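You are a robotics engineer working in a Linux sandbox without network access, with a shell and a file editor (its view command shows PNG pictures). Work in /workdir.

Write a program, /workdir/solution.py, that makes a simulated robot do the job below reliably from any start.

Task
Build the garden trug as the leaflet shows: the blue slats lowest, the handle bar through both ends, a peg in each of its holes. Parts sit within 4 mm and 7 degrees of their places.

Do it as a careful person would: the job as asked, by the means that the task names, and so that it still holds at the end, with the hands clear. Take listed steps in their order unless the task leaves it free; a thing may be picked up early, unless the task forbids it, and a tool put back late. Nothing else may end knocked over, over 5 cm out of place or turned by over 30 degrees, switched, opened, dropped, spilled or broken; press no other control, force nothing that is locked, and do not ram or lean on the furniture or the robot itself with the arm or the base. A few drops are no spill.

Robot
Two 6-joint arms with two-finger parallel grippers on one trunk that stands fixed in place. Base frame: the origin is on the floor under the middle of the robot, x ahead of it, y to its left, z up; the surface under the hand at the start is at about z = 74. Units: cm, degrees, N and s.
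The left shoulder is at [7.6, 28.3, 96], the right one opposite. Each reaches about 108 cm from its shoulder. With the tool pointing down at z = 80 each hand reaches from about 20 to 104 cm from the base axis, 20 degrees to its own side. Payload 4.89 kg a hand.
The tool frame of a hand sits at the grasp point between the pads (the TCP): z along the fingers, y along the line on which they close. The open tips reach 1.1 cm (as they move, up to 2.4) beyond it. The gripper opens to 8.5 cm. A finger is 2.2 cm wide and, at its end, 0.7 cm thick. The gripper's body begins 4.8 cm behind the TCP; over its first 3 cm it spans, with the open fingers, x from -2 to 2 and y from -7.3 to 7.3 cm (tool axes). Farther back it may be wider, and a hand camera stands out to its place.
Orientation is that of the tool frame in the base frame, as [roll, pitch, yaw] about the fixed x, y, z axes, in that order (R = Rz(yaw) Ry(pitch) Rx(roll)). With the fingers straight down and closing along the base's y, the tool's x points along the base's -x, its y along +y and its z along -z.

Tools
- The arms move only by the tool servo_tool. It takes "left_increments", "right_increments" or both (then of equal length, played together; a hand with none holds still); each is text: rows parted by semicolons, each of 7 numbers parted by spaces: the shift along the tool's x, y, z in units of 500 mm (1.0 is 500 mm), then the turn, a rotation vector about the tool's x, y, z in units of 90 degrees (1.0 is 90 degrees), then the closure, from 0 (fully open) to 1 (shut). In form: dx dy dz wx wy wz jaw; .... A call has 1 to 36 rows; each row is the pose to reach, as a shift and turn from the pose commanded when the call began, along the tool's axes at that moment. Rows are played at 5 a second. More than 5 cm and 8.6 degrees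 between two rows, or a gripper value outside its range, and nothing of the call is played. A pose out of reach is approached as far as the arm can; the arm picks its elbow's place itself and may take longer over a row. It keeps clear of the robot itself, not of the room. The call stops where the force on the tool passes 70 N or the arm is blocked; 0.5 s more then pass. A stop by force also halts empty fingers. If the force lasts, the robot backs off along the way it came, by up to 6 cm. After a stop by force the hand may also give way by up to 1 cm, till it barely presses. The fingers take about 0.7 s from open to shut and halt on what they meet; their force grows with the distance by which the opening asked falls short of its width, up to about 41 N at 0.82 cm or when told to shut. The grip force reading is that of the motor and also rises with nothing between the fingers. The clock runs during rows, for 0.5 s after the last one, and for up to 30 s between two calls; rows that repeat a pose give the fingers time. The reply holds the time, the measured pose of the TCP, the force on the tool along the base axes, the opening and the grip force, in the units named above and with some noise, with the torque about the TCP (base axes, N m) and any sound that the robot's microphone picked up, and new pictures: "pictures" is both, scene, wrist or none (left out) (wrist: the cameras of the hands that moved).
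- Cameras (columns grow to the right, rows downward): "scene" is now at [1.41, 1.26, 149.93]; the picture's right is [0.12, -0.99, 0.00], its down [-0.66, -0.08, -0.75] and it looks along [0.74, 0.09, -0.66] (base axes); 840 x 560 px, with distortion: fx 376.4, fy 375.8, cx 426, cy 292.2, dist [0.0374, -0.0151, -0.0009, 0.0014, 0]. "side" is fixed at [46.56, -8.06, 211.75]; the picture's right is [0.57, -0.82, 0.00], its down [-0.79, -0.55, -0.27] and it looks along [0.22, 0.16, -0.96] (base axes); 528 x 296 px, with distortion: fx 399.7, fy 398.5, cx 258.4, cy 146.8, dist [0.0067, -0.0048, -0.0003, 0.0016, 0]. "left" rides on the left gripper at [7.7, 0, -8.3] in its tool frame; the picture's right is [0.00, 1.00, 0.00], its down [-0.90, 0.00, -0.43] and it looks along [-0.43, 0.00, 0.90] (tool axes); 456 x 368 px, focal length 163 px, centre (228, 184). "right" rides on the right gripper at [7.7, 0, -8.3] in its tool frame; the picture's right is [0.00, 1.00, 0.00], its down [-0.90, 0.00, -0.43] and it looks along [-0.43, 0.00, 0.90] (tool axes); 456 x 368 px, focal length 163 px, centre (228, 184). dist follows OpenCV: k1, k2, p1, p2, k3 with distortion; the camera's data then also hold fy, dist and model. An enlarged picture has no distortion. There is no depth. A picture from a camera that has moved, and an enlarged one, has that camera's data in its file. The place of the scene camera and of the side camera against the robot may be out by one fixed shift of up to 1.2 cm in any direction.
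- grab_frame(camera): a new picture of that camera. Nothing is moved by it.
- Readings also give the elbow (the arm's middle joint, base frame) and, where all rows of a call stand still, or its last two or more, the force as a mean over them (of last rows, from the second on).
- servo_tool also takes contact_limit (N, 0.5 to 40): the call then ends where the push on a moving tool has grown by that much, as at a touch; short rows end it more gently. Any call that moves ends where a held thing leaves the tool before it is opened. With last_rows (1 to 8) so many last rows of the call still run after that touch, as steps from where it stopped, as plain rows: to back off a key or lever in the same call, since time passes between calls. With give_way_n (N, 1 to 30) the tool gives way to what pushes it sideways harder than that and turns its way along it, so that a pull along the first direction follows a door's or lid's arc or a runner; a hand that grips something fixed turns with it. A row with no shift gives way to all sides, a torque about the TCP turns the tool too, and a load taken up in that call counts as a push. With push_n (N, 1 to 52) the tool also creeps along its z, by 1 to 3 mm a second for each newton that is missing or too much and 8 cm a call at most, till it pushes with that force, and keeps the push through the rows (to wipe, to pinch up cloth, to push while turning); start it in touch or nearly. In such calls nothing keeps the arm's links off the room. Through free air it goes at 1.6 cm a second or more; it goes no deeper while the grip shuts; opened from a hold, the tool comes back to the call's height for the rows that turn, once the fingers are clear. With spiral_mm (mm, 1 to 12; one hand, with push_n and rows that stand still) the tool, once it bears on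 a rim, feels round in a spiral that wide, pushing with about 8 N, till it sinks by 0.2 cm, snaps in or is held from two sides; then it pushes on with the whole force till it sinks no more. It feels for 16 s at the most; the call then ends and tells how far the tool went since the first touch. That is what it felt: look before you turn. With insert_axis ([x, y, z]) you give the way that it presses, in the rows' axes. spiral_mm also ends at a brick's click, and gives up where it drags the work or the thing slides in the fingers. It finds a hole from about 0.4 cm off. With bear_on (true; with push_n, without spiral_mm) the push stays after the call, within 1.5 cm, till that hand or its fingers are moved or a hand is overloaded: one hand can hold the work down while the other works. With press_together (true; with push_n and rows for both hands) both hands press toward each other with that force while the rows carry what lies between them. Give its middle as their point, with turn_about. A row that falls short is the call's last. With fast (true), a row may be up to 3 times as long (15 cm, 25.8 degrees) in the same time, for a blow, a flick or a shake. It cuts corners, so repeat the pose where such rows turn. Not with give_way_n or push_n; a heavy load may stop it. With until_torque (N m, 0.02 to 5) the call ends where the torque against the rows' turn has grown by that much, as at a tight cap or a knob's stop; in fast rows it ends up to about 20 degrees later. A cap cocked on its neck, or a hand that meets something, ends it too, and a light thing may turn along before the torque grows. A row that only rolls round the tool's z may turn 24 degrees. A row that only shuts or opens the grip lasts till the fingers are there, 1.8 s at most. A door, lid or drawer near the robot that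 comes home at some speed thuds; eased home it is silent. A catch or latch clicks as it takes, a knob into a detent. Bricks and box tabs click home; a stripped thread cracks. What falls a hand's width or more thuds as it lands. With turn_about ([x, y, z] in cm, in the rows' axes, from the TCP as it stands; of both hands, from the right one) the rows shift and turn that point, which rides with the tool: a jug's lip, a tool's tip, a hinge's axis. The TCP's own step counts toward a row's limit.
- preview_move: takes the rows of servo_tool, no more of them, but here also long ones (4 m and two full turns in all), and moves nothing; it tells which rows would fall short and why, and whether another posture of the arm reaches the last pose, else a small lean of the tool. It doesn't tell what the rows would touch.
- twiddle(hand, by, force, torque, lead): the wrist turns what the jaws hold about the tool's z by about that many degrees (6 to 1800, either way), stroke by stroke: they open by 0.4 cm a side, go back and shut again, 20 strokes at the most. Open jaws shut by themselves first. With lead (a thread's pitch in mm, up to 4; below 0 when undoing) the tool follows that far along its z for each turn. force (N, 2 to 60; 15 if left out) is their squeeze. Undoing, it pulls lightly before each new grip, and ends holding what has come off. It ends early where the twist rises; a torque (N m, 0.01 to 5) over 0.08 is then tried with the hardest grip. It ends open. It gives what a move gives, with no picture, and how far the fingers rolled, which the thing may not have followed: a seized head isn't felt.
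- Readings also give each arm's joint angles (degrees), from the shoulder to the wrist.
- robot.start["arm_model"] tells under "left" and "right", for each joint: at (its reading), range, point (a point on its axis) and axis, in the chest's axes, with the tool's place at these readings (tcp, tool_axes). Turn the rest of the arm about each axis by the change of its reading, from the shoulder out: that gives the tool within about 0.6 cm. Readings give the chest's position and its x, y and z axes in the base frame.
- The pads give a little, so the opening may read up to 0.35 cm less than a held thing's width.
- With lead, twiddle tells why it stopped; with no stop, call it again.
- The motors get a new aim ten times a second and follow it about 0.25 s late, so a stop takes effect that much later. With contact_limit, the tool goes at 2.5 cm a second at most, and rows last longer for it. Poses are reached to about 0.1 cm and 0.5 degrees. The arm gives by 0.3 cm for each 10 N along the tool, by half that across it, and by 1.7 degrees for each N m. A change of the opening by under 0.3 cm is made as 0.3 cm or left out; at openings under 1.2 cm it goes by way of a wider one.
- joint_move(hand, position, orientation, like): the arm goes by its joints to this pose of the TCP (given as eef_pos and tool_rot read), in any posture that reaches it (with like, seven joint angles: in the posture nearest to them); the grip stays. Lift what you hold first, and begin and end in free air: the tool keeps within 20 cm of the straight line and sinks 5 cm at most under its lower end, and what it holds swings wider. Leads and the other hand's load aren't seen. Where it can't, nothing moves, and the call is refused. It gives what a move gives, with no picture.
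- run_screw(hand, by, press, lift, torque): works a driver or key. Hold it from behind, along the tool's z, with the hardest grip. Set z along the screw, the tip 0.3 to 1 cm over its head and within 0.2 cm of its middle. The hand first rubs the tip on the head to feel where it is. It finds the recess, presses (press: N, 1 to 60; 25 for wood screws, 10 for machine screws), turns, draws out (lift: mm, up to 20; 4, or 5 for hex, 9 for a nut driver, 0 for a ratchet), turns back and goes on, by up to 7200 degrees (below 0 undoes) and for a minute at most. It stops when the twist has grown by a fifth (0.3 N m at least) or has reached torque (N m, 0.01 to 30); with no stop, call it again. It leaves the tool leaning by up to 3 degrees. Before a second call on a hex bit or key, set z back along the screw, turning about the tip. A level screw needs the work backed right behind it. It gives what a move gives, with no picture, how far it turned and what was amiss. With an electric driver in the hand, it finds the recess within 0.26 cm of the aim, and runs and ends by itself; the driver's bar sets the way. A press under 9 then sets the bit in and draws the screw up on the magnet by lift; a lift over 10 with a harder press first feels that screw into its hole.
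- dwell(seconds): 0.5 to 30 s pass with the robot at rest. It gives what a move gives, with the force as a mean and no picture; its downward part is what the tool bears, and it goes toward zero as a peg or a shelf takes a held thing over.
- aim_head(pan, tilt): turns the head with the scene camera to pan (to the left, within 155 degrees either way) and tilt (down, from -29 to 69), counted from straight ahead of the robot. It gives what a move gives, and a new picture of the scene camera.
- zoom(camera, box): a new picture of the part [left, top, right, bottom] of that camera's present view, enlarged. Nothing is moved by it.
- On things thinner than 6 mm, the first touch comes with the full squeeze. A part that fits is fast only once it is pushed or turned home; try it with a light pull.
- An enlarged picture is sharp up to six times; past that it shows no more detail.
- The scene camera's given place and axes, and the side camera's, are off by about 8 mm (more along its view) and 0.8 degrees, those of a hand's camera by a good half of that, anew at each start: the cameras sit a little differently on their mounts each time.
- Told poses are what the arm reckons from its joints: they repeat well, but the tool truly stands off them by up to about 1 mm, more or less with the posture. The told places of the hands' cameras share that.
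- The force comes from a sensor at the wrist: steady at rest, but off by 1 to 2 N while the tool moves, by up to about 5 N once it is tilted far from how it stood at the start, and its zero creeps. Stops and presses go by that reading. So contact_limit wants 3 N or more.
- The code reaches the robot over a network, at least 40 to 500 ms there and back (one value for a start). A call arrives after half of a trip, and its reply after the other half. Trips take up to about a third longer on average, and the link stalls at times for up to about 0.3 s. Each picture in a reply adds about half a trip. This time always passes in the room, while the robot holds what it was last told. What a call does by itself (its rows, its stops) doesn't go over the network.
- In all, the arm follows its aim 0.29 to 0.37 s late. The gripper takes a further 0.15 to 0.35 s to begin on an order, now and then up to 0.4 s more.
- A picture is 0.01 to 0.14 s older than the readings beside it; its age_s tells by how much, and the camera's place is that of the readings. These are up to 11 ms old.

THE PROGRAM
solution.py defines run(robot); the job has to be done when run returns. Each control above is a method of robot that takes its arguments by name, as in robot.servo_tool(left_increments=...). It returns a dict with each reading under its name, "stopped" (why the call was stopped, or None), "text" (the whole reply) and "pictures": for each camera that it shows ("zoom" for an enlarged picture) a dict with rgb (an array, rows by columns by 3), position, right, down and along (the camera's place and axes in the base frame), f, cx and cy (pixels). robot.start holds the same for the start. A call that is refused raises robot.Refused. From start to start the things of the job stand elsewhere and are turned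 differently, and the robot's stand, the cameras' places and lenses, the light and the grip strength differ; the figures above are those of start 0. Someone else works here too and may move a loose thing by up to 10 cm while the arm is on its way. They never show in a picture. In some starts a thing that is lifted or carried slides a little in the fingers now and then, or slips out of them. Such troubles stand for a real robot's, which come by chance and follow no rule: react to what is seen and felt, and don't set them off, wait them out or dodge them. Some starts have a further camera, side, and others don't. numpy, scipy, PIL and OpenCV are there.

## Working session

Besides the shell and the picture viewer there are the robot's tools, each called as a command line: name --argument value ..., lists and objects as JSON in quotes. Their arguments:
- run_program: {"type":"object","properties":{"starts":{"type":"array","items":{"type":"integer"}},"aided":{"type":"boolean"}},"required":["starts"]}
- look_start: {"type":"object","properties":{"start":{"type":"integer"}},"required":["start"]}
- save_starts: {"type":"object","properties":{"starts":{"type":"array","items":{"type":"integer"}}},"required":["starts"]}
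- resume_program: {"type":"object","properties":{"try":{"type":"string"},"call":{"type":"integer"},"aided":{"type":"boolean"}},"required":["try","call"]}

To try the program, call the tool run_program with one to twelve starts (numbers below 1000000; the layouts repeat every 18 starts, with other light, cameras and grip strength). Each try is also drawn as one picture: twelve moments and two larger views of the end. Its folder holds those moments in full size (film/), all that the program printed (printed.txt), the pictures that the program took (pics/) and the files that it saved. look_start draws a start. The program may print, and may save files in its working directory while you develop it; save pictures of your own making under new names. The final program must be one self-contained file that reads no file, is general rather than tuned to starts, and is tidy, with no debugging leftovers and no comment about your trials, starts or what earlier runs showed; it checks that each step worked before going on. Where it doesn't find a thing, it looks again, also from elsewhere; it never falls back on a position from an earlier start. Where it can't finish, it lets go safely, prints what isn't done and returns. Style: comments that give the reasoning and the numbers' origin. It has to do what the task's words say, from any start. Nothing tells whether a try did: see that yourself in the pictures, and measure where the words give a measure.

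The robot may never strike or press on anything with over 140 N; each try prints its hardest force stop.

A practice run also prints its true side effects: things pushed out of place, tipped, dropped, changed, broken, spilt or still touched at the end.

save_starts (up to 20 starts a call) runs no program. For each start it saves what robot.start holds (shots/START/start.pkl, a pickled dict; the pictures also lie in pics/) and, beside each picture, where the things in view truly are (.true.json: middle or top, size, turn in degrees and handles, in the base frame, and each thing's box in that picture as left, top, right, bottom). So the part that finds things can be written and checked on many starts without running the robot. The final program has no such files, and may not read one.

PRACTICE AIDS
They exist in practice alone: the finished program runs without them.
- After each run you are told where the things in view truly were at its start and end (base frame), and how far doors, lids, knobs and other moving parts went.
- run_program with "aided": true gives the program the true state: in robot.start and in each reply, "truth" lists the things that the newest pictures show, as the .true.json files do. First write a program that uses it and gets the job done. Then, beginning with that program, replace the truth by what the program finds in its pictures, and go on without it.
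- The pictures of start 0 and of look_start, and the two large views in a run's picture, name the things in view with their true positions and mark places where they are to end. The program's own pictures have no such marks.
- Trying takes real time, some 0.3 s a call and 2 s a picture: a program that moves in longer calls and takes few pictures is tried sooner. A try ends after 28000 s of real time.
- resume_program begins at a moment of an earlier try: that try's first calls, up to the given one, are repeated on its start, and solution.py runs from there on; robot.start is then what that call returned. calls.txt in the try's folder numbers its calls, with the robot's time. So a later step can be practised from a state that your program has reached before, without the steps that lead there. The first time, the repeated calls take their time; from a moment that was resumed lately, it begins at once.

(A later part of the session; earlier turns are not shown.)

View /workdir/tmp/a.png

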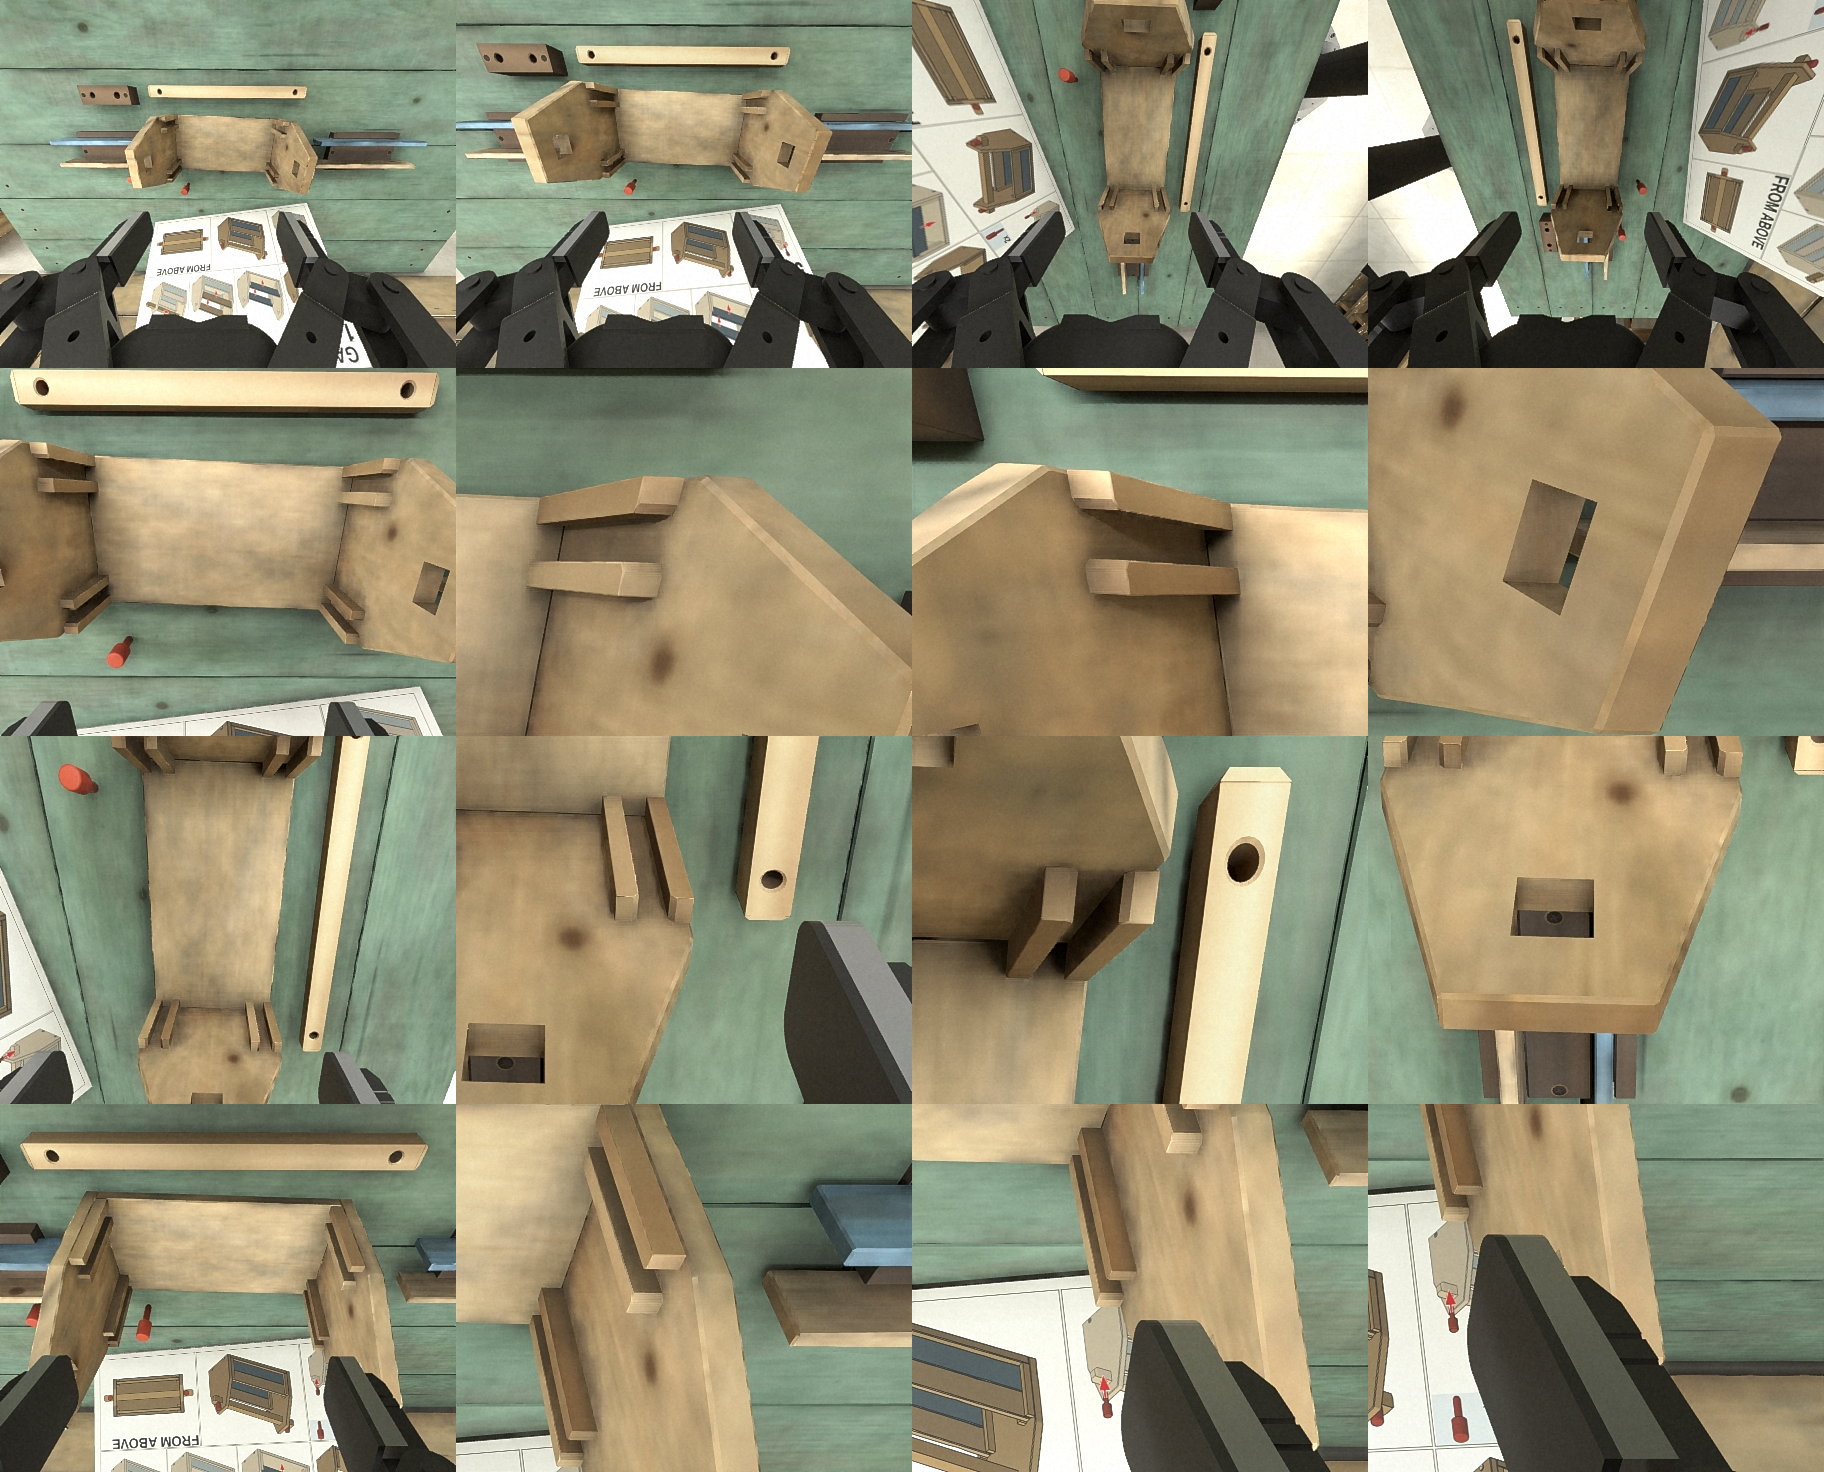

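```bash
cd /workdir; cat > dev/cal0.py <<'EOF'
import numpy as np,cv2,pickle,sys,time
from scipy.spatial.transform import Rotation as Rot
from scipy.optimize import least_squares
np.set_printoptions(precision=3,suppress=True,linewidth=160)
L=pickle.load(open('runs/003_start0/log.pkl','rb'))
def camT(p):
    R=np.c_[p['right'],p['down'],p['along']]; u,_,vt=np.linalg.svd(R); T=np.eye(4);T[:3,:3]=u@vt;T[:3,3]=p['position'];return T
def D(x):
    T=np.eye(4);T[:3,:3]=Rot.from_rotvec(x[3:6],degrees=True).as_matrix();T[:3,3]=x[:3];return T
if __name__=='__main__':
  for i in (0,8,16,24,32,40):
    M=np.linalg.inv(L[i][2])@camT(L[i][1]); print(M[:3,3],Rot.from_matrix(M[:3,:3]).as_rotvec(degrees=True),M[:3,2])
  ids=[0,1,8,9,16,17,24,25,32,33,40,41,48,49,56,57,64,78]
  sift=cv2.SIFT_create(contrastThreshold=0.01)
  K={}
  for i in ids:
    p=L[i][1]; g=cv2.cvtColor(p['rgb'],cv2.COLOR_RGB2GRAY)
    k,d=sift.detectAndCompute(g,None); K[i]=(np.array([q.pt for q in k])-0.25,d)
  def rays(i,uv,x,off=0.5):
    p=L[i][1];T=camT(p)@D(x)
    d=np.c_[(uv[:,0]+off-p['cx'])/p['f'],(uv[:,1]+off-p['cy'])/p['f'],np.ones(len(uv))]@T[:3,:3].T
    return T[:3,3],d/np.linalg.norm(d,axis=1)[:,None]
  def err(i,j,a,b,x,off=0.5):
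    o1,d1=rays(i,a,x,off);o2,d2=rays(j,b,x,off)
    n=np.cross(d1,d2);nn=np.linalg.norm(n,axis=1)
    t=np.einsum('ij,ij->i',np.cross(o2-o1,d2),n)/nn**2
    return (n/nn[:,None])@(o2-o1),o1+t[:,None]*d1
  P=[]
  bf=cv2.BFMatcher()
  for i in ids:
    for j in ids:
      if j<=i or np.linalg.norm(L[i][1]['position']-L[j][1]['position'])<2: continue
      m=[a for a,b in bf.knnMatch(K[i][1],K[j][1],k=2) if a.distance<0.7*b.distance]
      if not m: continue
      a=K[i][0][[q.queryIdx for q in m]];b=K[j][0][[q.trainIdx for q in m]]
      e,X=err(i,j,a,b,np.zeros(6)); ok=(abs(e)<1.5)&(X[:,2]>70)&(X[:,2]<93)&(np.linalg.norm(X[:,:2]-[80,17],axis=1)<35)
      if ok.sum()>3:P.append((i,j,a[ok],b[ok]))
  print(sum(len(p[2]) for p in P))
  for off in (0,0.5):
    f=lambda x:np.concatenate([err(*p,x,off)[0] for p in P])
    s=least_squares(f,np.zeros(6),loss='cauchy',f_scale=0.04); print(off,s.x,np.median(abs(s.fun)),s.cost)
    X=np.vstack([err(*p,s.x,off)[1] for p in P]); z=X[:,2]; print(np.histogram(z[(z>73)&(z<77)],bins=np.arange(73,77,.1))[0])
  # zoom vs wide consistency
  for i in (0,8,16,24):
    j=i+1;m=[a for a,b in bf.knnMatch(K[i][1],K[j][1],k=2) if a.distance<0.6*b.distance]
    a=K[i][0][[q.queryIdx for q in m]];b=K[j][0][[q.trainIdx for q in m]]
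    p,q=L[i][1],L[j][1]
    for off in (0,.5):
      print(i,off,np.median((a+off-[p['cx'],p['cy']])*2-(b+off-[q['cx'],q['cy']])*2*p['f']/q['f'],axis=0))
EOF
python3 dev/cal0.py
```

```text
[ 7.595 -0.015 -8.453] [-20.045 -19.992  88.402] [-0.431  0.     0.902]
[ 7.595 -0.015 -8.423] [-20.054 -20.002  88.392] [-0.431  0.     0.902]
[ 7.704 -0.13  -8.416] [-20.017 -20.05   88.323] [-0.431 -0.     0.902]
[ 7.695  0.119 -8.424] [-20.089 -19.886  88.455] [-0.43   0.002  0.903]
[ 7.622  0.072 -8.463] [-20.13  -20.007  88.373] [-0.432  0.001  0.902]
[ 7.52   0.018 -8.37 ] [-20.022 -20.024  88.383] [-0.431 -0.     0.902]
2374
0 [ 0.974  0.425  0.688  0.156 -0.062 -0.222] 0.06266932863919372 3.0536536584581015
[  5   6  10   7  11  14  19  26  47  50  63  77 124  69  58  53  41  39  37  37  28  43  36  50  76  90  66  34  40  33  47  52  45  18  14   9  10   7   6]
0.5 [ 0.934  0.381  0.677  0.206 -0.114 -0.185] 0.05812217018237279 2.897377423434228
[  3   4   3  11   5  18  21  31  27  55  52  96 117  84  71  50  38  34  27  36  32  35  39  73  90  88  46  40  32  30  50  60  37  21  17   9  10  11  10]
0 0 [-0.536 -0.496]
0 0.5 [-0.036  0.004]
8 0 [-0.708 -0.414]
8 0.5 [-0.208  0.086]
16 0 [-0.466 -0.532]
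16 0.5 [ 0.034 -0.032]
24 0 [-0.618 -0.455]
24 0.5 [-0.118  0.045]
```

```bash
cd /workdir; cat > dev/cal1.py <<'EOF'
import sys; sys.path.insert(0,'dev')
from cal0 import *
ids=[0,1,8,9,16,17,24,25,32,33,40,41,48,49,56,57,64,78]
MOUNT=np.eye(4);MOUNT[:3,3]=[7.7,0,-8.35];MOUNT[:3,:3]=Rot.from_rotvec([-20.04,-20.0,88.39],degrees=True).as_matrix()
def cam(i,x,mode):
    p=L[i][1];T=camT(p)
    if mode==1:
        T=T.copy();T[:3,3]=L[i][2][:3,3]-(T[:3,:3]@MOUNT[:3,:3].T)@(-MOUNT[:3,3])
    return T@D(x)
def proj(i,X,x,mode):
    p=L[i][1];T=cam(i,x,mode);c=(X-T[:3,3])@T[:3,:3];f=p['f']*(1+x[7])
    return np.stack([p['cx']+f*c[...,0]/c[...,2]-.5,p['cy']+f*c[...,1]/c[...,2]-.5],-1),c[...,2]
def back(i,uv,x,mode):
    p=L[i][1];T=cam(i,x,mode);f=p['f']*(1+x[7])
    d=np.c_[(uv[:,0]+.5-p['cx'])/f,(uv[:,1]+.5-p['cy'])/f,np.ones(len(uv))]@T[:3,:3].T
    return T[:3,3]+d*((74+x[6]-T[2,3])/d[:,2])[:,None]
res=0.1
gx,gy=np.meshgrid(np.arange(50,110,res),np.arange(-15,50,res),indexing='ij')
def ortho(i,x):
    uv,z=proj(i,np.stack([gx,gy,0*gx+74+x[6]],-1),x,0);uv[z<1]=-10;uv=uv.astype(np.float32)
    rgb=L[i][1]['rgb'].astype(np.float32);b=cv2.GaussianBlur(rgb,(0,0),2)
    m=((b[...,1]>b[...,0]*1.05)&(b[...,1]>b[...,2]*1.03)).astype(np.uint8);m=cv2.erode(m,np.ones((5,5)))
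    g=cv2.remap(np.log(rgb.mean(2)+5),uv[...,0],uv[...,1],cv2.INTER_CUBIC);m=cv2.remap(m,uv[...,0],uv[...,1],cv2.INTER_NEAREST)>0
    m&=z/L[i][1]['f']<0.26
    g=cv2.GaussianBlur(g,(0,0),1.5)-cv2.GaussianBlur(g,(0,0),8)
    return g,m,uv
x=np.array([.9,.38,.68,.2,-.1,-.2,0.2,0])
for it in range(3):
    O={i:ortho(i,x) for i in ids};P=[]
    h=25;S=8 if it==0 else 4
    for i in ids:
      for j in ids:
        if j<=i or np.linalg.norm(L[i][1]['position']-L[j][1]['position'])<2: continue
        ok=cv2.erode((O[i][1]&O[j][1]).astype(np.uint8),np.ones((2*h+9,2*h+9)),borderValue=0)
        A=[];B=[];W=[]
        for a,b in np.argwhere(ok[::25,::25])*25:
            if min(a,b)<h+S or a+h+S>=ok.shape[0] or b+h+S>=ok.shape[1]: continue
            c=cv2.matchTemplate(O[j][0][a-h-S:a+h+S+1,b-h-S:b+h+S+1],O[i][0][a-h:a+h+1,b-h:b+h+1],cv2.TM_CCOEFF_NORMED)
            u,v=np.unravel_index(c.argmax(),c.shape)
            if c.max()<0.7 or not(0<u<2*S and 0<v<2*S): continue
            g=np.array([c[u+1,v]-c[u-1,v],c[u,v+1]-c[u,v-1]])/2
            hxy=(c[u+1,v+1]+c[u-1,v-1]-c[u+1,v-1]-c[u-1,v+1])/4
            H=-np.array([[c[u+1,v]+c[u-1,v]-2*c[u,v],hxy],[hxy,c[u,v+1]+c[u,v-1]-2*c[u,v]]])
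            if np.linalg.eigvalsh(H)[0]<1e-3: continue
            d=np.linalg.solve(H,g)+[u-S,v-S]
            X=np.array([gx[a,b],gy[a,b],74+x[6]])
            A.append(proj(i,X,x,0)[0]);B.append(proj(j,X+[d[0]*res,d[1]*res,0],x,0)[0]);W.append(np.linalg.cholesky(H/0.05).T)
        if A:P.append((i,j,np.array(A),np.array(B),np.array(W)))
    print(sum(len(p[2]) for p in P))
    for mode,free in ((1,8),(0,8),(1,7),(0,7)):
        def f(y):
            y=np.r_[y,np.zeros(8-free)]
            return np.concatenate([np.einsum('nij,nj->ni',W,(back(i,A,y,mode)-back(j,B,y,mode))[:,:2]).ravel() for i,j,A,B,W in P])
        s=least_squares(f,x[:free],loss='cauchy',f_scale=0.03);print(mode,s.x,np.median(abs(s.fun)),s.cost)
    x=np.r_[s.x,0]
for i,j,A,B,W in P:
    if len(A)>25: print(i,j,len(A),np.median(back(i,A,x,0)-back(j,B,x,0),axis=0)[:2],end=' | ')
cv2.imwrite('tmp/a.png',np.hstack([np.clip(128+O[i][0]*O[i][1]*1000,0,255) for i in (0,8,17)]))
EOF
python3 dev/cal1.py
```

```text
2187
1 [ 0.901  0.373  0.792  0.222 -0.065 -0.165  0.072 -0.001] 0.024435553058444952 1.6441324880953716
0 [ 0.882  0.406  0.721  0.202 -0.046 -0.133  0.263 -0.002] 0.024282497160912846 1.6181693066705547
1 [ 0.904  0.362  0.765  0.21  -0.068 -0.166  0.059] 0.024558296626174612 1.6474138154275262
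0 [ 0.891  0.384  0.673  0.179 -0.058 -0.136  0.239] 0.024638997357277318 1.6299968027930982
2139
1 [ 0.907  0.372  0.788  0.221 -0.07  -0.172  0.07  -0.001] 0.02399460357154233 1.543777495436554
0 [ 0.892  0.406  0.713  0.203 -0.058 -0.139  0.261 -0.002] 0.02332181596930006 1.5138581779019586
1 [ 0.909  0.36   0.762  0.209 -0.072 -0.173  0.058] 0.023940913092789548 1.546792052306697
0 [ 0.901  0.386  0.668  0.183 -0.069 -0.143  0.24 ] 0.02376967833260069 1.5242897686598254
2139
1 [ 0.908  0.371  0.787  0.22  -0.07  -0.172  0.069 -0.001] 0.02400926547710366 1.5419896009439111
0 [ 0.891  0.406  0.713  0.203 -0.056 -0.138  0.261 -0.002] 0.023257767578016293 1.5091346893078075
1 [ 0.909  0.36   0.763  0.21  -0.072 -0.173  0.057] 0.023845128538817102 1.5445597129996107
0 [ 0.899  0.386  0.668  0.184 -0.067 -0.142  0.24 ] 0.02375445467470951 1.5192674880441688
0 48 57 [-0.005  0.014] | 0 64 53 [-0.007  0.023] | 16 24 44 [-0.011 -0.001] | 16 32 27 [0.016 0.061] | 16 48 49 [ 0.007 -0.004] | 16 56 29 [ 0.041 -0.035] | 16 64 39 [0.01  0.019] | 16 78 40 [0.009 0.028] | 24 48 42 [ 0.022 -0.001] | 24 64 33 [0.032 0.027] | 24 78 36 [ 0.025 -0.004] | 32 48 52 [-0.029 -0.01 ] | 32 64 46 [-0.019  0.003] | 32 78 36 [-0.021 -0.009] | 40 48 26 [0.    0.045] | 48 56 51 [ 0.035 -0.039] | 48 64 101 [0.012 0.012] | 48 78 55 [ 0.014 -0.014] | 56 64 52 [-0.03  0.05] | 64 78 46 [ 0.003 -0.014] | [ WARN:0@28.332] global loadsave.cpp:1063 imwrite_ Unsupported depth image for selected encoder is fallbacked to CV_8U.
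```

```bash
cd /workdir; python3 -c "
import sys; sys.path.insert(0,'dev')
from cal0 import *
for s in range(18):
    d=pickle.load(open(f'shots/{s}/start.pkl','rb'))
    o=[]
    for h in ('left','right'):
        T=np.eye(4);T[:3,:3]=np.array(d['chest axes']).T@np.array(d['arm_model'][h]['tool_axes']).T;T[:3,3]=d[h+'_eef_pos']
        M=np.linalg.inv(T)@camT(d['pictures'][h]); o+=[M[:3,3],M[:3,2].round(4),d['pictures'][h]['f']]
    print(s,*o,d['pictures']['scene']['f'],list(d['pictures']))
"
python3 -c "
import cv2,numpy as np,pickle
L=pickle.load(open('/workdir/runs/003_start0/log.pkl','rb'))
g=lambda i:L[i][1]['rgb'][:,:,::-1]
print(g(79).shape)
a=np.vstack([np.hstack([g(i) for i in r]) for r in [(65,66),(72,76)]])
b=g(79); b=cv2.resize(b,(int(b.shape[1]*736/b.shape[0]),736))
cv2.imwrite('/workdir/tmp/a.png',np.hstack([a,b]))
"
```

```text
0 [ 7.585  0.02  -8.414] [-0.432  0.     0.902] 163.4 [ 7.693  0.015 -8.368] [-0.432  0.001  0.902] 163.4 376.4 ['scene', 'right', 'left', 'side']
1 [ 7.648 -0.063 -8.391] [-0.429 -0.001  0.903] 163.4 [ 7.682 -0.015 -8.348] [-0.429 -0.001  0.903] 163.4 353.0 ['scene', 'right', 'left', 'side']
2 [ 7.621 -0.004 -8.429] [-0.431 -0.     0.902] 163.4 [ 7.678  0.006 -8.372] [-0.43  -0.     0.903] 163.4 372.5 ['scene', 'right', 'left', 'side']
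3 [ 7.631 -0.022 -8.389] [-0.431 -0.002  0.902] 163.4 [ 7.714  0.012 -8.355] [-0.431 -0.002  0.902] 163.4 415.1 ['scene', 'right', 'left', 'side']
4 [ 7.63   0.049 -8.41 ] [-0.43  -0.001  0.903] 163.4 [ 7.714  0.013 -8.335] [-0.43  -0.002  0.903] 163.4 366.9 ['scene', 'right', 'left', 'side']
5 [ 7.734 -0.089 -8.465] [-0.43   0.001  0.903] 163.4 [ 7.66  -0.007 -8.37 ] [-0.43   0.001  0.903] 163.4 397.2 ['scene', 'right', 'left', 'side']
6 [ 7.612 -0.043 -8.417] [-0.43  -0.001  0.903] 163.4 [ 7.679 -0.008 -8.362] [-0.43  -0.001  0.903] 163.4 377.0 ['scene', 'right', 'left', 'side']
7 [ 7.822  0.003 -8.447] [-0.43  -0.002  0.903] 163.4 [ 7.681  0.016 -8.378] [-0.43  -0.002  0.903] 163.4 406.3 ['scene', 'right', 'left', 'side']
8 [ 7.582 -0.062 -8.368] [-0.431  0.     0.902] 163.4 [ 7.69   0.025 -8.36 ] [-0.432  0.001  0.902] 163.4 343.4 ['scene', 'right', 'left', 'side']
9 [ 7.629 -0.021 -8.42 ] [-0.431 -0.001  0.902] 163.4 [ 7.683  0.038 -8.348] [-0.431 -0.     0.902] 163.4 373.3 ['scene', 'right', 'left', 'side']
10 [ 7.779  0.069 -8.431] [-0.432 -0.001  0.902] 163.4 [ 7.693 -0.035 -8.358] [-0.432 -0.001  0.902] 163.4 397.9 ['scene', 'right', 'left', 'side']
11 [ 7.687  0.119 -8.432] [-0.43   0.002  0.903] 163.4 [ 7.704  0.008 -8.366] [-0.43   0.002  0.903] 163.4 391.7 ['scene', 'right', 'left', 'side']
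12 [ 7.778 -0.015 -8.423] [-0.43  -0.     0.903] 163.4 [ 7.68  -0.023 -8.39 ] [-0.43  -0.     0.903] 163.4 428.5 ['scene', 'right', 'left', 'side']
13 [ 7.623 -0.062 -8.428] [-0.431  0.     0.902] 163.4 [ 7.7    0.016 -8.369] [-0.43   0.     0.903] 163.4 362.6 ['scene', 'right', 'left', 'side']
14 [ 7.694 -0.12  -8.455] [-0.43  -0.001  0.903] 163.4 [ 7.697  0.013 -8.393] [-0.43  -0.001  0.903] 163.4 413.8 ['scene', 'right', 'left', 'side']
15 [ 7.633 -0.017 -8.417] [-0.43   0.001  0.903] 163.4 [ 7.693  0.018 -8.338] [-0.43   0.001  0.903] 163.4 337.8 ['scene', 'right', 'left', 'side']
16 [ 7.73   0.121 -8.44 ] [-0.429  0.     0.903] 163.4 [ 7.671  0.01  -8.39 ] [-0.429  0.     0.903] 163.4 393.7 ['scene', 'right', 'left', 'side']
17 [ 7.762  0.034 -8.418] [-0.43  -0.001  0.903] 163.4 [ 7.668 -0.016 -8.332] [-0.43  -0.001  0.903] 163.4 409.3 ['scene', 'right', 'left', 'side']
(564, 840, 3)
```

View /workdir/tmp/a.png

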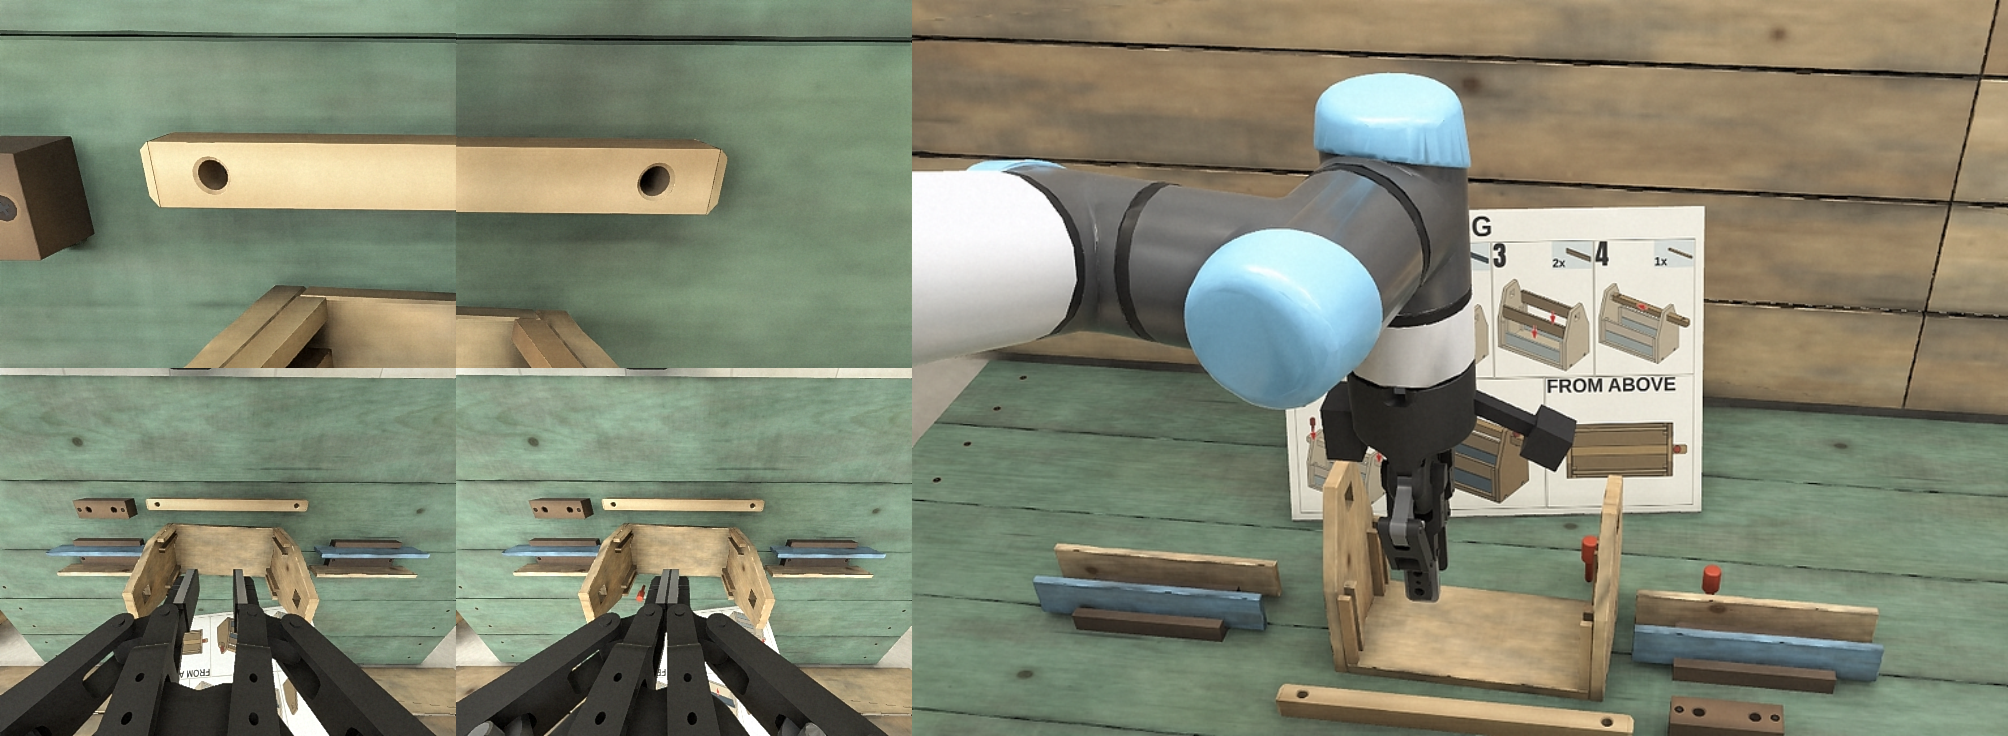

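```bash
cd /workdir; cat > dev/geo_fit.py <<'EOF'
"""dev: measure the parts by fitting parametrised models to edges"""
import sys; sys.path.insert(0,'dev')
import numpy as np,cv2,pickle
from scipy.spatial import ConvexHull
from scipy.spatial.transform import Rotation as Rot
from scipy.optimize import least_squares
from scipy.ndimage import gaussian_filter1d
np.set_printoptions(precision=3,suppress=True,linewidth=160)
from cal0 import L,camT,D
MOUNT=np.eye(4);MOUNT[:3,3]=[7.69,0,-8.365];a=np.arcsin(.4305);MOUNT[:3,:3]=np.array([[0,1,0],[-np.cos(a),0,-np.sin(a)],[-np.sin(a),0,np.cos(a)]]).T
def cam(i,x):
    T=camT(L[i][1]);T[:3,3]=L[i][2][:3,3]+T[:3,:3]@MOUNT[:3,:3].T@MOUNT[:3,3];return T@D(x)
def proj(i,X,T):
    p=L[i][1];c=(X-T[:3,3])@T[:3,:3];return np.c_[p['cx']+p['f']*c[:,0]/c[:,2]-.5,p['cy']+p['f']*c[:,1]/c[:,2]-.5],c[:,2]
def box(x,y,z): return np.array([(a,b,c) for a in x for b in y for c in z],float)
def frame(g):
    S=[box((-g['xi'],g['xi']),(-g['bw'],g['bw']),(0,g['bt']))];M=[]
    for s in (-1,1):
        b=g['bev'];P=[]
        for x,d in ((g['xi'],b),(g['xi']+b,0),(g['xo']-b,0),(g['xo'],b)):
            for t in (-1,1): P+=[(s*x,t*(g['w']-d),d),(s*x,t*(g['w']-d),g['sh']-.2*d),(s*x,t*(g['tw']-.65*d),g['H']-d)]
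        S.append(np.array(P))
        for t in (-1,1):
            xs=(s*g['xi'],s*g['rx'])
            for y0,y1,sg in ((g['r0'],g['r1'],1),(g['r3'],g['r2'],-1)):
                S.append(np.array([(x,t*y,z) for x in xs for y,z in ((y0,g['bt']),(y1,g['bt']),(y1,g['rh']-g['cz']),(y1-sg*g['cy'],g['rh']),(y0,g['rh']))]))
        for x,n in ((g['xi'],-1),(g['xo'],1)):
            c=[(s*x,y,z) for y,z in ((-g['hw'],g['h0']),(g['hw'],g['h0']),(g['hw'],g['h1']),(-g['hw'],g['h1']))]
            M+=[(c[k],c[(k+1)%4],(s*n,0,0)) for k in range(4)]
    return S,M
def bar(g):
    h=g['h'];l=g['l'];c=g['c'];e=g['e']
    S=[np.vstack([box((-l+c,l-c),(-h,h),(-g['hz'],g['hz'])),box((-l,l),(-h+e,h-e),(-g['hz']+e,g['hz']-e))])];M=[]
    for s in (-1,1):
        for r,z in ((g['r'],g['hz']-g['cs']),):
            c=[(s*g['hx']+r*np.cos(a),r*np.sin(a),z) for a in np.arange(12)*np.pi/6];M+=[(c[k],c[(k+1)%12],(0,0,1)) for k in range(12)]
    return S,M
def slat(g):
    l,t,h,b=g['l'],g['t'],g['h'],g['b']
    return [np.vstack([box((-l,l),(-t+b,t-b),(-h+b,h-b)),box((-l+b,l-b),(-t,t),(-h+b,h-b)),box((-l+b,l-b),(-t+b,t-b),(-h,h))])],[]
def peg(g):
    ring=lambda r,z:[(r*np.cos(a),r*np.sin(a),z) for a in np.arange(20)*np.pi/10]
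    return [np.array(ring(g['R']-g['b'],g['top'])+ring(g['R'],g['top']-g['b'])+ring(g['R'],g['neck'])),np.array(ring(g['r'],g['neck'])+ring(g['r'],-2.5+g['c'])+ring(g['r']-g['e'],-2.5))],[]
def topo(P):
    H=ConvexHull(P);E=[]
    for k,(s,nb) in enumerate(zip(H.simplices,H.neighbors)):
        for m in range(3):
            j=nb[m]
            if j>k and H.equations[k,:3]@H.equations[j,:3]<0.9995: E.append((s[(m+1)%3],s[(m+2)%3],H.equations[k,:3],H.equations[j,:3]))
    return E,np.unique(H.equations.round(5),axis=0)
def samples(S,M,step=.3):
    idx=[];off=0;PL=[]
    for P in S:
        E,pl=topo(P);PL.append(pl)
        for a,b,na,nb in E:
            n=int(np.linalg.norm(P[a]-P[b])/step+.5)
            idx+=[(off+a,off+b,(k+.5)/n,*na,*nb,0) for k in range(n)]
        off+=len(P)
    for a,b,nn in M:
        n=max(1,int(np.linalg.norm(np.subtract(a,b))/step));idx+=[(off,off+1,(k+.5)/n,*nn,*nn,1) for k in range(n)];off+=2
    return np.array(idx),PL
def verts(S,M): return np.vstack(S+[np.array([a,b]) for a,b,_ in M])
def pts(V,I): a=V[I[:,0].astype(int)];b=V[I[:,1].astype(int)];return a+(b-a)*I[:,2:3],b-a
def hidden(X,o,PL):
    h=np.zeros(len(X),bool)
    for pl in PL:
        d0=X@pl[:,:3].T+pl[:,3];d1=pl[:,:3]@o+pl[:,3]
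        with np.errstate(all='ignore'): t=d0/(d0-d1)
        lo=np.where((d0>0)&(d1<=0),t,0).max(1);hi=np.where((d0<=0)&(d1>0),t,1).min(1)
        h|=~((d0>0)&(d1>0)).any(1)&(lo<hi)
    return h
def visible(X,I,o,PL):
    v=o-X;v/=np.linalg.norm(v,axis=1)[:,None];na,nb=I[:,3:6],I[:,6:9];fa=(v*na).sum(1);fb=(v*nb).sum(1)
    ok=(fa*fb<0)|((np.minimum(fa,fb)>.15)&((I[:,9]>0)|((na*nb).sum(1)<.3)))
    ok&=~hidden(X+.02*(na+nb),o,PL)
    for n,m in((na,nb),(nb,na)):
        Y=X+.05*n-.1*(m-n*(m*n).sum(1)[:,None])
        for pl in PL: ok&=~((Y@pl[:,:3].T+pl[:,3])<0).all(1)
    return ok
def measure(i,uv,tn,R):
    im=L[i][1]['rgb'].astype(np.float32);n=np.c_[-tn[:,1],tn[:,0]];Rm=int(R.max())+4;s=np.arange(-Rm,Rm+.1,.5)
    pr=0
    for a in (-2,-1,0,1,2):
        q=(uv[:,None]+n[:,None]*s[:,None]+tn[:,None]*a).astype(np.float32);pr=pr+cv2.remap(im,q[...,0],q[...,1],cv2.INTER_LINEAR,borderMode=cv2.BORDER_REPLICATE)/5
    g=np.linalg.norm(gaussian_filter1d(pr,1.6,axis=1,order=1),axis=2)*2
    pk=np.zeros_like(g,bool);pk[:,1:-1]=(g[:,1:-1]>=g[:,2:])&(g[:,1:-1]>g[:,:-2])
    sc=g*pk*np.exp(-.5*(s/(R[:,None]*.6))**2)*(abs(s)<=R[:,None]);k=np.clip(sc.argmax(1),1,len(s)-2);r=np.arange(len(k))
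    a,b,c=g[r,k-1],g[r,k],g[r,k+1];d=s[k]+.25*(a-c)/np.minimum(a-2*b+c,-1e-6)
    dark=(pr.max(2)[:,abs(s)<=4].min(1)<60)&(np.ptp(pr,axis=2)[:,abs(s)<=4].min(1)<8)
    return uv+n*d[:,None],n,(sc.max(1)>4)&~dark
def objT(p): T=np.eye(4);T[:3,:3]=Rot.from_euler('z',p[3],degrees=True).as_matrix();T[:3,3]=p[:3];return T
def tr(T,X): return X@T[:3,:3].T+T[:3,3]
def fit(fn,g,p,x,ids,free,radii,cal=False,occ=[],pf=(0,1,2,3)):
    for Rw in radii:
        S,M=fn(g);I,PL=samples(S,M);V=verts(S,M);X,Tn=pts(V,I);T=objT(p);obs=[]
        for i in ids:
            C=cam(i,x);ok=visible(X,I,tr(np.linalg.inv(T),C[:3,3]),PL);uv,z=proj(i,tr(T,X),C)
            for To,PLo in occ: Ti=np.linalg.inv(To);ok&=~hidden(tr(Ti@T,X),tr(Ti,C[:3,3]),PLo)
            ok&=(z>3)&(uv>6).all(1)&(uv<[450,362]).all(1)
            if ok.sum()<3: continue
            t=proj(i,tr(T,X+Tn*1e-3),C)[0]-uv;t/=np.linalg.norm(t,axis=1)[:,None];sc=L[i][1]['f']/z[ok]
            m,n,good=measure(i,uv[ok],t[ok],np.maximum(Rw*sc,1.5));obs.append((i,np.flatnonzero(ok)[good],m[good],n[good],np.hypot(.5,.025*sc[good])))
        def un(y):
            gg=dict(g);gg.update(zip(free,y[4:]));pp=np.array(p,float);pp[list(pf)]=y[:4][list(pf)];return gg,pp,(y[-6:] if cal else x)
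        y0=np.r_[p,[g[k] for k in free],x if cal else []]
        def f(y):
            gg,pp,xx=un(y);W=tr(objT(pp),pts(verts(*fn(gg)),I)[0])
            return np.concatenate([((proj(i,W[k],cam(i,xx))[0]-m)*n).sum(1)/s for i,k,m,n,s in obs]+[(y-y0)*2])
        s=least_squares(f,y0,loss='cauchy',f_scale=max(1,Rw*8),max_nfev=12);g,p,x=un(s.x)
        print(Rw,len(s.fun),np.median(abs(s.fun)).round(2),p,x if cal else '',{k:round(float(g[k]),3) for k in free} if Rw==radii[-1] else '')
    return g,p,x
def draw(items,x,ids,name='tmp/a.png',k=1,cols=4):
    ims=[]
    for i in ids:
        im=cv2.resize(L[i][1]['rgb'][:,:,::-1],None,fx=k,fy=k,interpolation=cv2.INTER_CUBIC);C=cam(i,x)
        for fn,g,p in items:
            S,M=fn(g);I,PL=samples(S,M,.12);X,_=pts(verts(S,M),I);T=objT(p);ok=visible(X,I,tr(np.linalg.inv(T),C[:3,3]),PL);uv,z=proj(i,tr(T,X[ok]),C)
            for u in uv[z>2]:
                if abs(u).max()<2000: cv2.circle(im,tuple(np.round(((u+.5)*k-.5)*8).astype(int)),6,(255,0,255),-1,cv2.LINE_AA,3)
        ims.append(im)
    cv2.imwrite(name,np.vstack([np.hstack(ims[r:r+cols]) for r in range(0,len(ims),cols)]))
G=dict(xi=10.8,xo=12,w=6,bw=6,bt=1.0,bev=.12,sh=10.5,tw=2.3,H=18,rx=9.8,r0=3.3,r1=4.0,r2=5.2,r3=5.9,rh=9,cz=.6,cy=.25,hw=1.15,h0=13.5,h1=15.8)
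X0=np.array([.909,.36,.763,.21,-.072,-.173])
if __name__=='__main__':
    g,p,x=fit(frame,G,[80.7,17.1,74.05,-92],X0,list(range(64)),list(G),[.6,.5,.4,.3,.2,.15,.1,.09],pf=(0,1,3))
    pickle.dump((g,p,x),open('tmp/g.pkl','wb'))
    draw([(frame,g,p)],x,[9,10,11,14,17,18,19,22,41,42,44,26])
EOF
time python3 dev/geo_fit.py
```

```text
0.6 21041 0.78 [ 80.821  17.045  74.05  -92.087]  
0.5 20859 0.63 [ 80.828  17.037  74.05  -92.097]  
0.4 19945 0.59 [ 80.827  17.036  74.05  -92.094]  
0.3 20056 0.57 [ 80.827  17.036  74.05  -92.096]  
0.2 19897 0.55 [ 80.825  17.034  74.05  -92.095]  
0.15 19871 0.54 [ 80.825  17.035  74.05  -92.093]  
0.1 19743 0.53 [ 80.824  17.035  74.05  -92.093]  
0.09 20075 0.53 [ 80.824  17.035  74.05  -92.094]  {'xi': 10.773, 'xo': 12.01, 'w': 5.964, 'bw': 5.951, 'bt': 1.202, 'bev': 0.135, 'sh': 9.615, 'tw': 2.592, 'H': 18.035, 'rx': 9.79, 'r0': 3.405, 'r1': 4.17, 'r2': 5.224, 'r3': 5.982, 'rh': 8.852, 'cz': 0.191, 'cy': 0.155, 'hw': 1.066, 'h0': 13.99, 'h1': 16.14}
real	0m22.299s
user	0m28.385s
sys	0m0.329s
```

View /workdir/tmp/a.png

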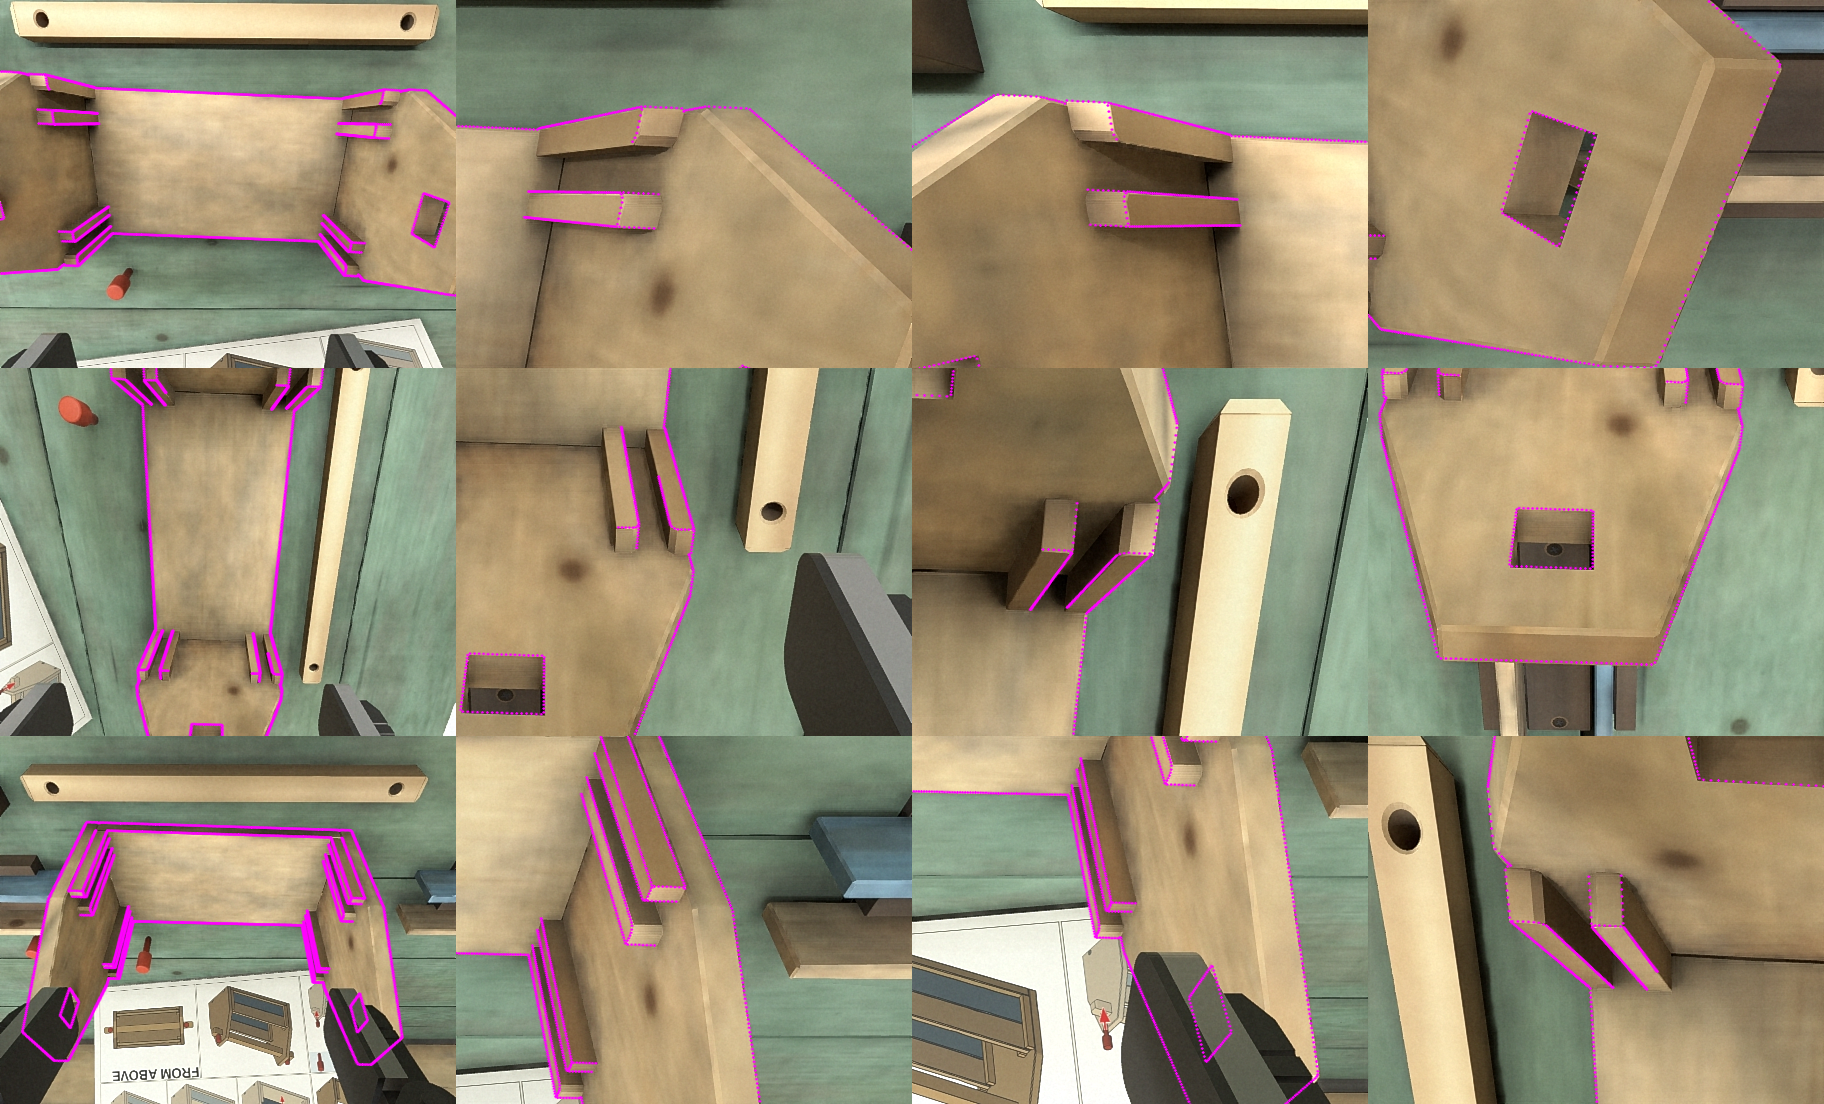

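```bash
cd /workdir; cat > dev/geo_fit2.py <<'EOF'
import sys; sys.path.insert(0,'dev')
from geo_fit import *
g,p,x=pickle.load(open('tmp/g.pkl','rb'))
occ=[(objT(p),samples(*frame(g))[1])]
ids=list(range(67))
RR=[.5,.3,.2,.15,.1]
gb=dict(h=1,hz=1,l=15.2,c=.4,e=.3,r=.5,cs=0,hx=13.4)
gb,pb,_=fit(bar,gb,[70.4,17.65,75.05,-90],x,ids,['h','hz','l','c','e','r','hx'],RR,occ=occ,pf=(0,1,3))
gb2=dict(gb);gb2.update(r=.42,cs=.12); fit(bar,gb2,pb,x,ids,['r','hx'],[.05],occ=occ,pf=())
gs=dict(l=10.7,t=.45,h=1.9,b=.1)
gs,ps,_=fit(slat,gs,[79.72,47.44,76.55,-90],x,ids,list(gs),[.3,.2,.1],occ=occ)
gp=dict(R=.8,b=.1,top=2.5,neck=.3,r=.4,c=.3,e=.15)
gp,pp,_=fit(peg,gp,[90.7,7.95,76.55,0],x,ids,['R','top','neck','r'],[.3,.2,.1],occ=occ,pf=(0,1))
blk=lambda g:([box((-g['l'],g['l']),(-g['w'],g['w']),(0,g['h']))],[])
gk,pk,_=fit(blk,dict(l=4.5,w=1.5,h=3.6),[70.1,-5,74.05,-90],x,ids,['l','w','h'],[1,1,.6,.3,.2,.1],occ=occ,pf=(0,1))
rk=lambda g:([box((-g['l'],g['l']),(s*g['a'],s*g['b']),(0,g['h'])) for s in(-1,1)],[])
gr,pr,_=fit(rk,dict(l=7,a=3.0,b=4,h=2),[82.12,47.44,74.05,-90],x,ids,['l','a','b','h'],[.6,.3,.2,.1],occ=occ+[(objT(ps),samples(*slat(gs))[1])],pf=())
draw([(bar,gb,pb),(slat,gs,ps),(peg,gp,pp),(blk,gk,pk),(rk,gr,pr)],x,[65,19,41,8,1,49],cols=3)
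EOF
time python3 dev/geo_fit2.py | grep '{'
```

```text
0.1 5751 0.39 [ 70.428  17.667  75.05  -90.277]  {'h': 0.99, 'hz': 1.014, 'l': 15.197, 'c': 0.409, 'e': 0.276, 'r': 0.453, 'hx': 12.953}
0.05 5315 0.38 [ 70.428  17.667  75.05  -90.277]  {'r': 0.42, 'hx': 12.953}
0.1 821 0.36 [ 79.738  47.381  76.623 -89.992]  {'l': 10.691, 't': 0.418, 'h': 1.918, 'b': 0.074}
0.1 1223 0.47 [90.702  7.891 76.55   0.   ]  {'R': 0.784, 'top': 2.552, 'neck': 0.387, 'r': 0.378}
0.1 982 0.38 [ 70.64   -5.103  74.05  -90.   ]  {'l': 4.588, 'w': 1.132, 'h': 3.379}
0.1 1928 0.73 [ 82.12  47.44  74.05 -90.  ]  {'l': 7.008, 'a': 2.854, 'b': 4.169, 'h': 1.729}
real	0m9.167s
user	0m11.515s
sys	0m0.130s
```

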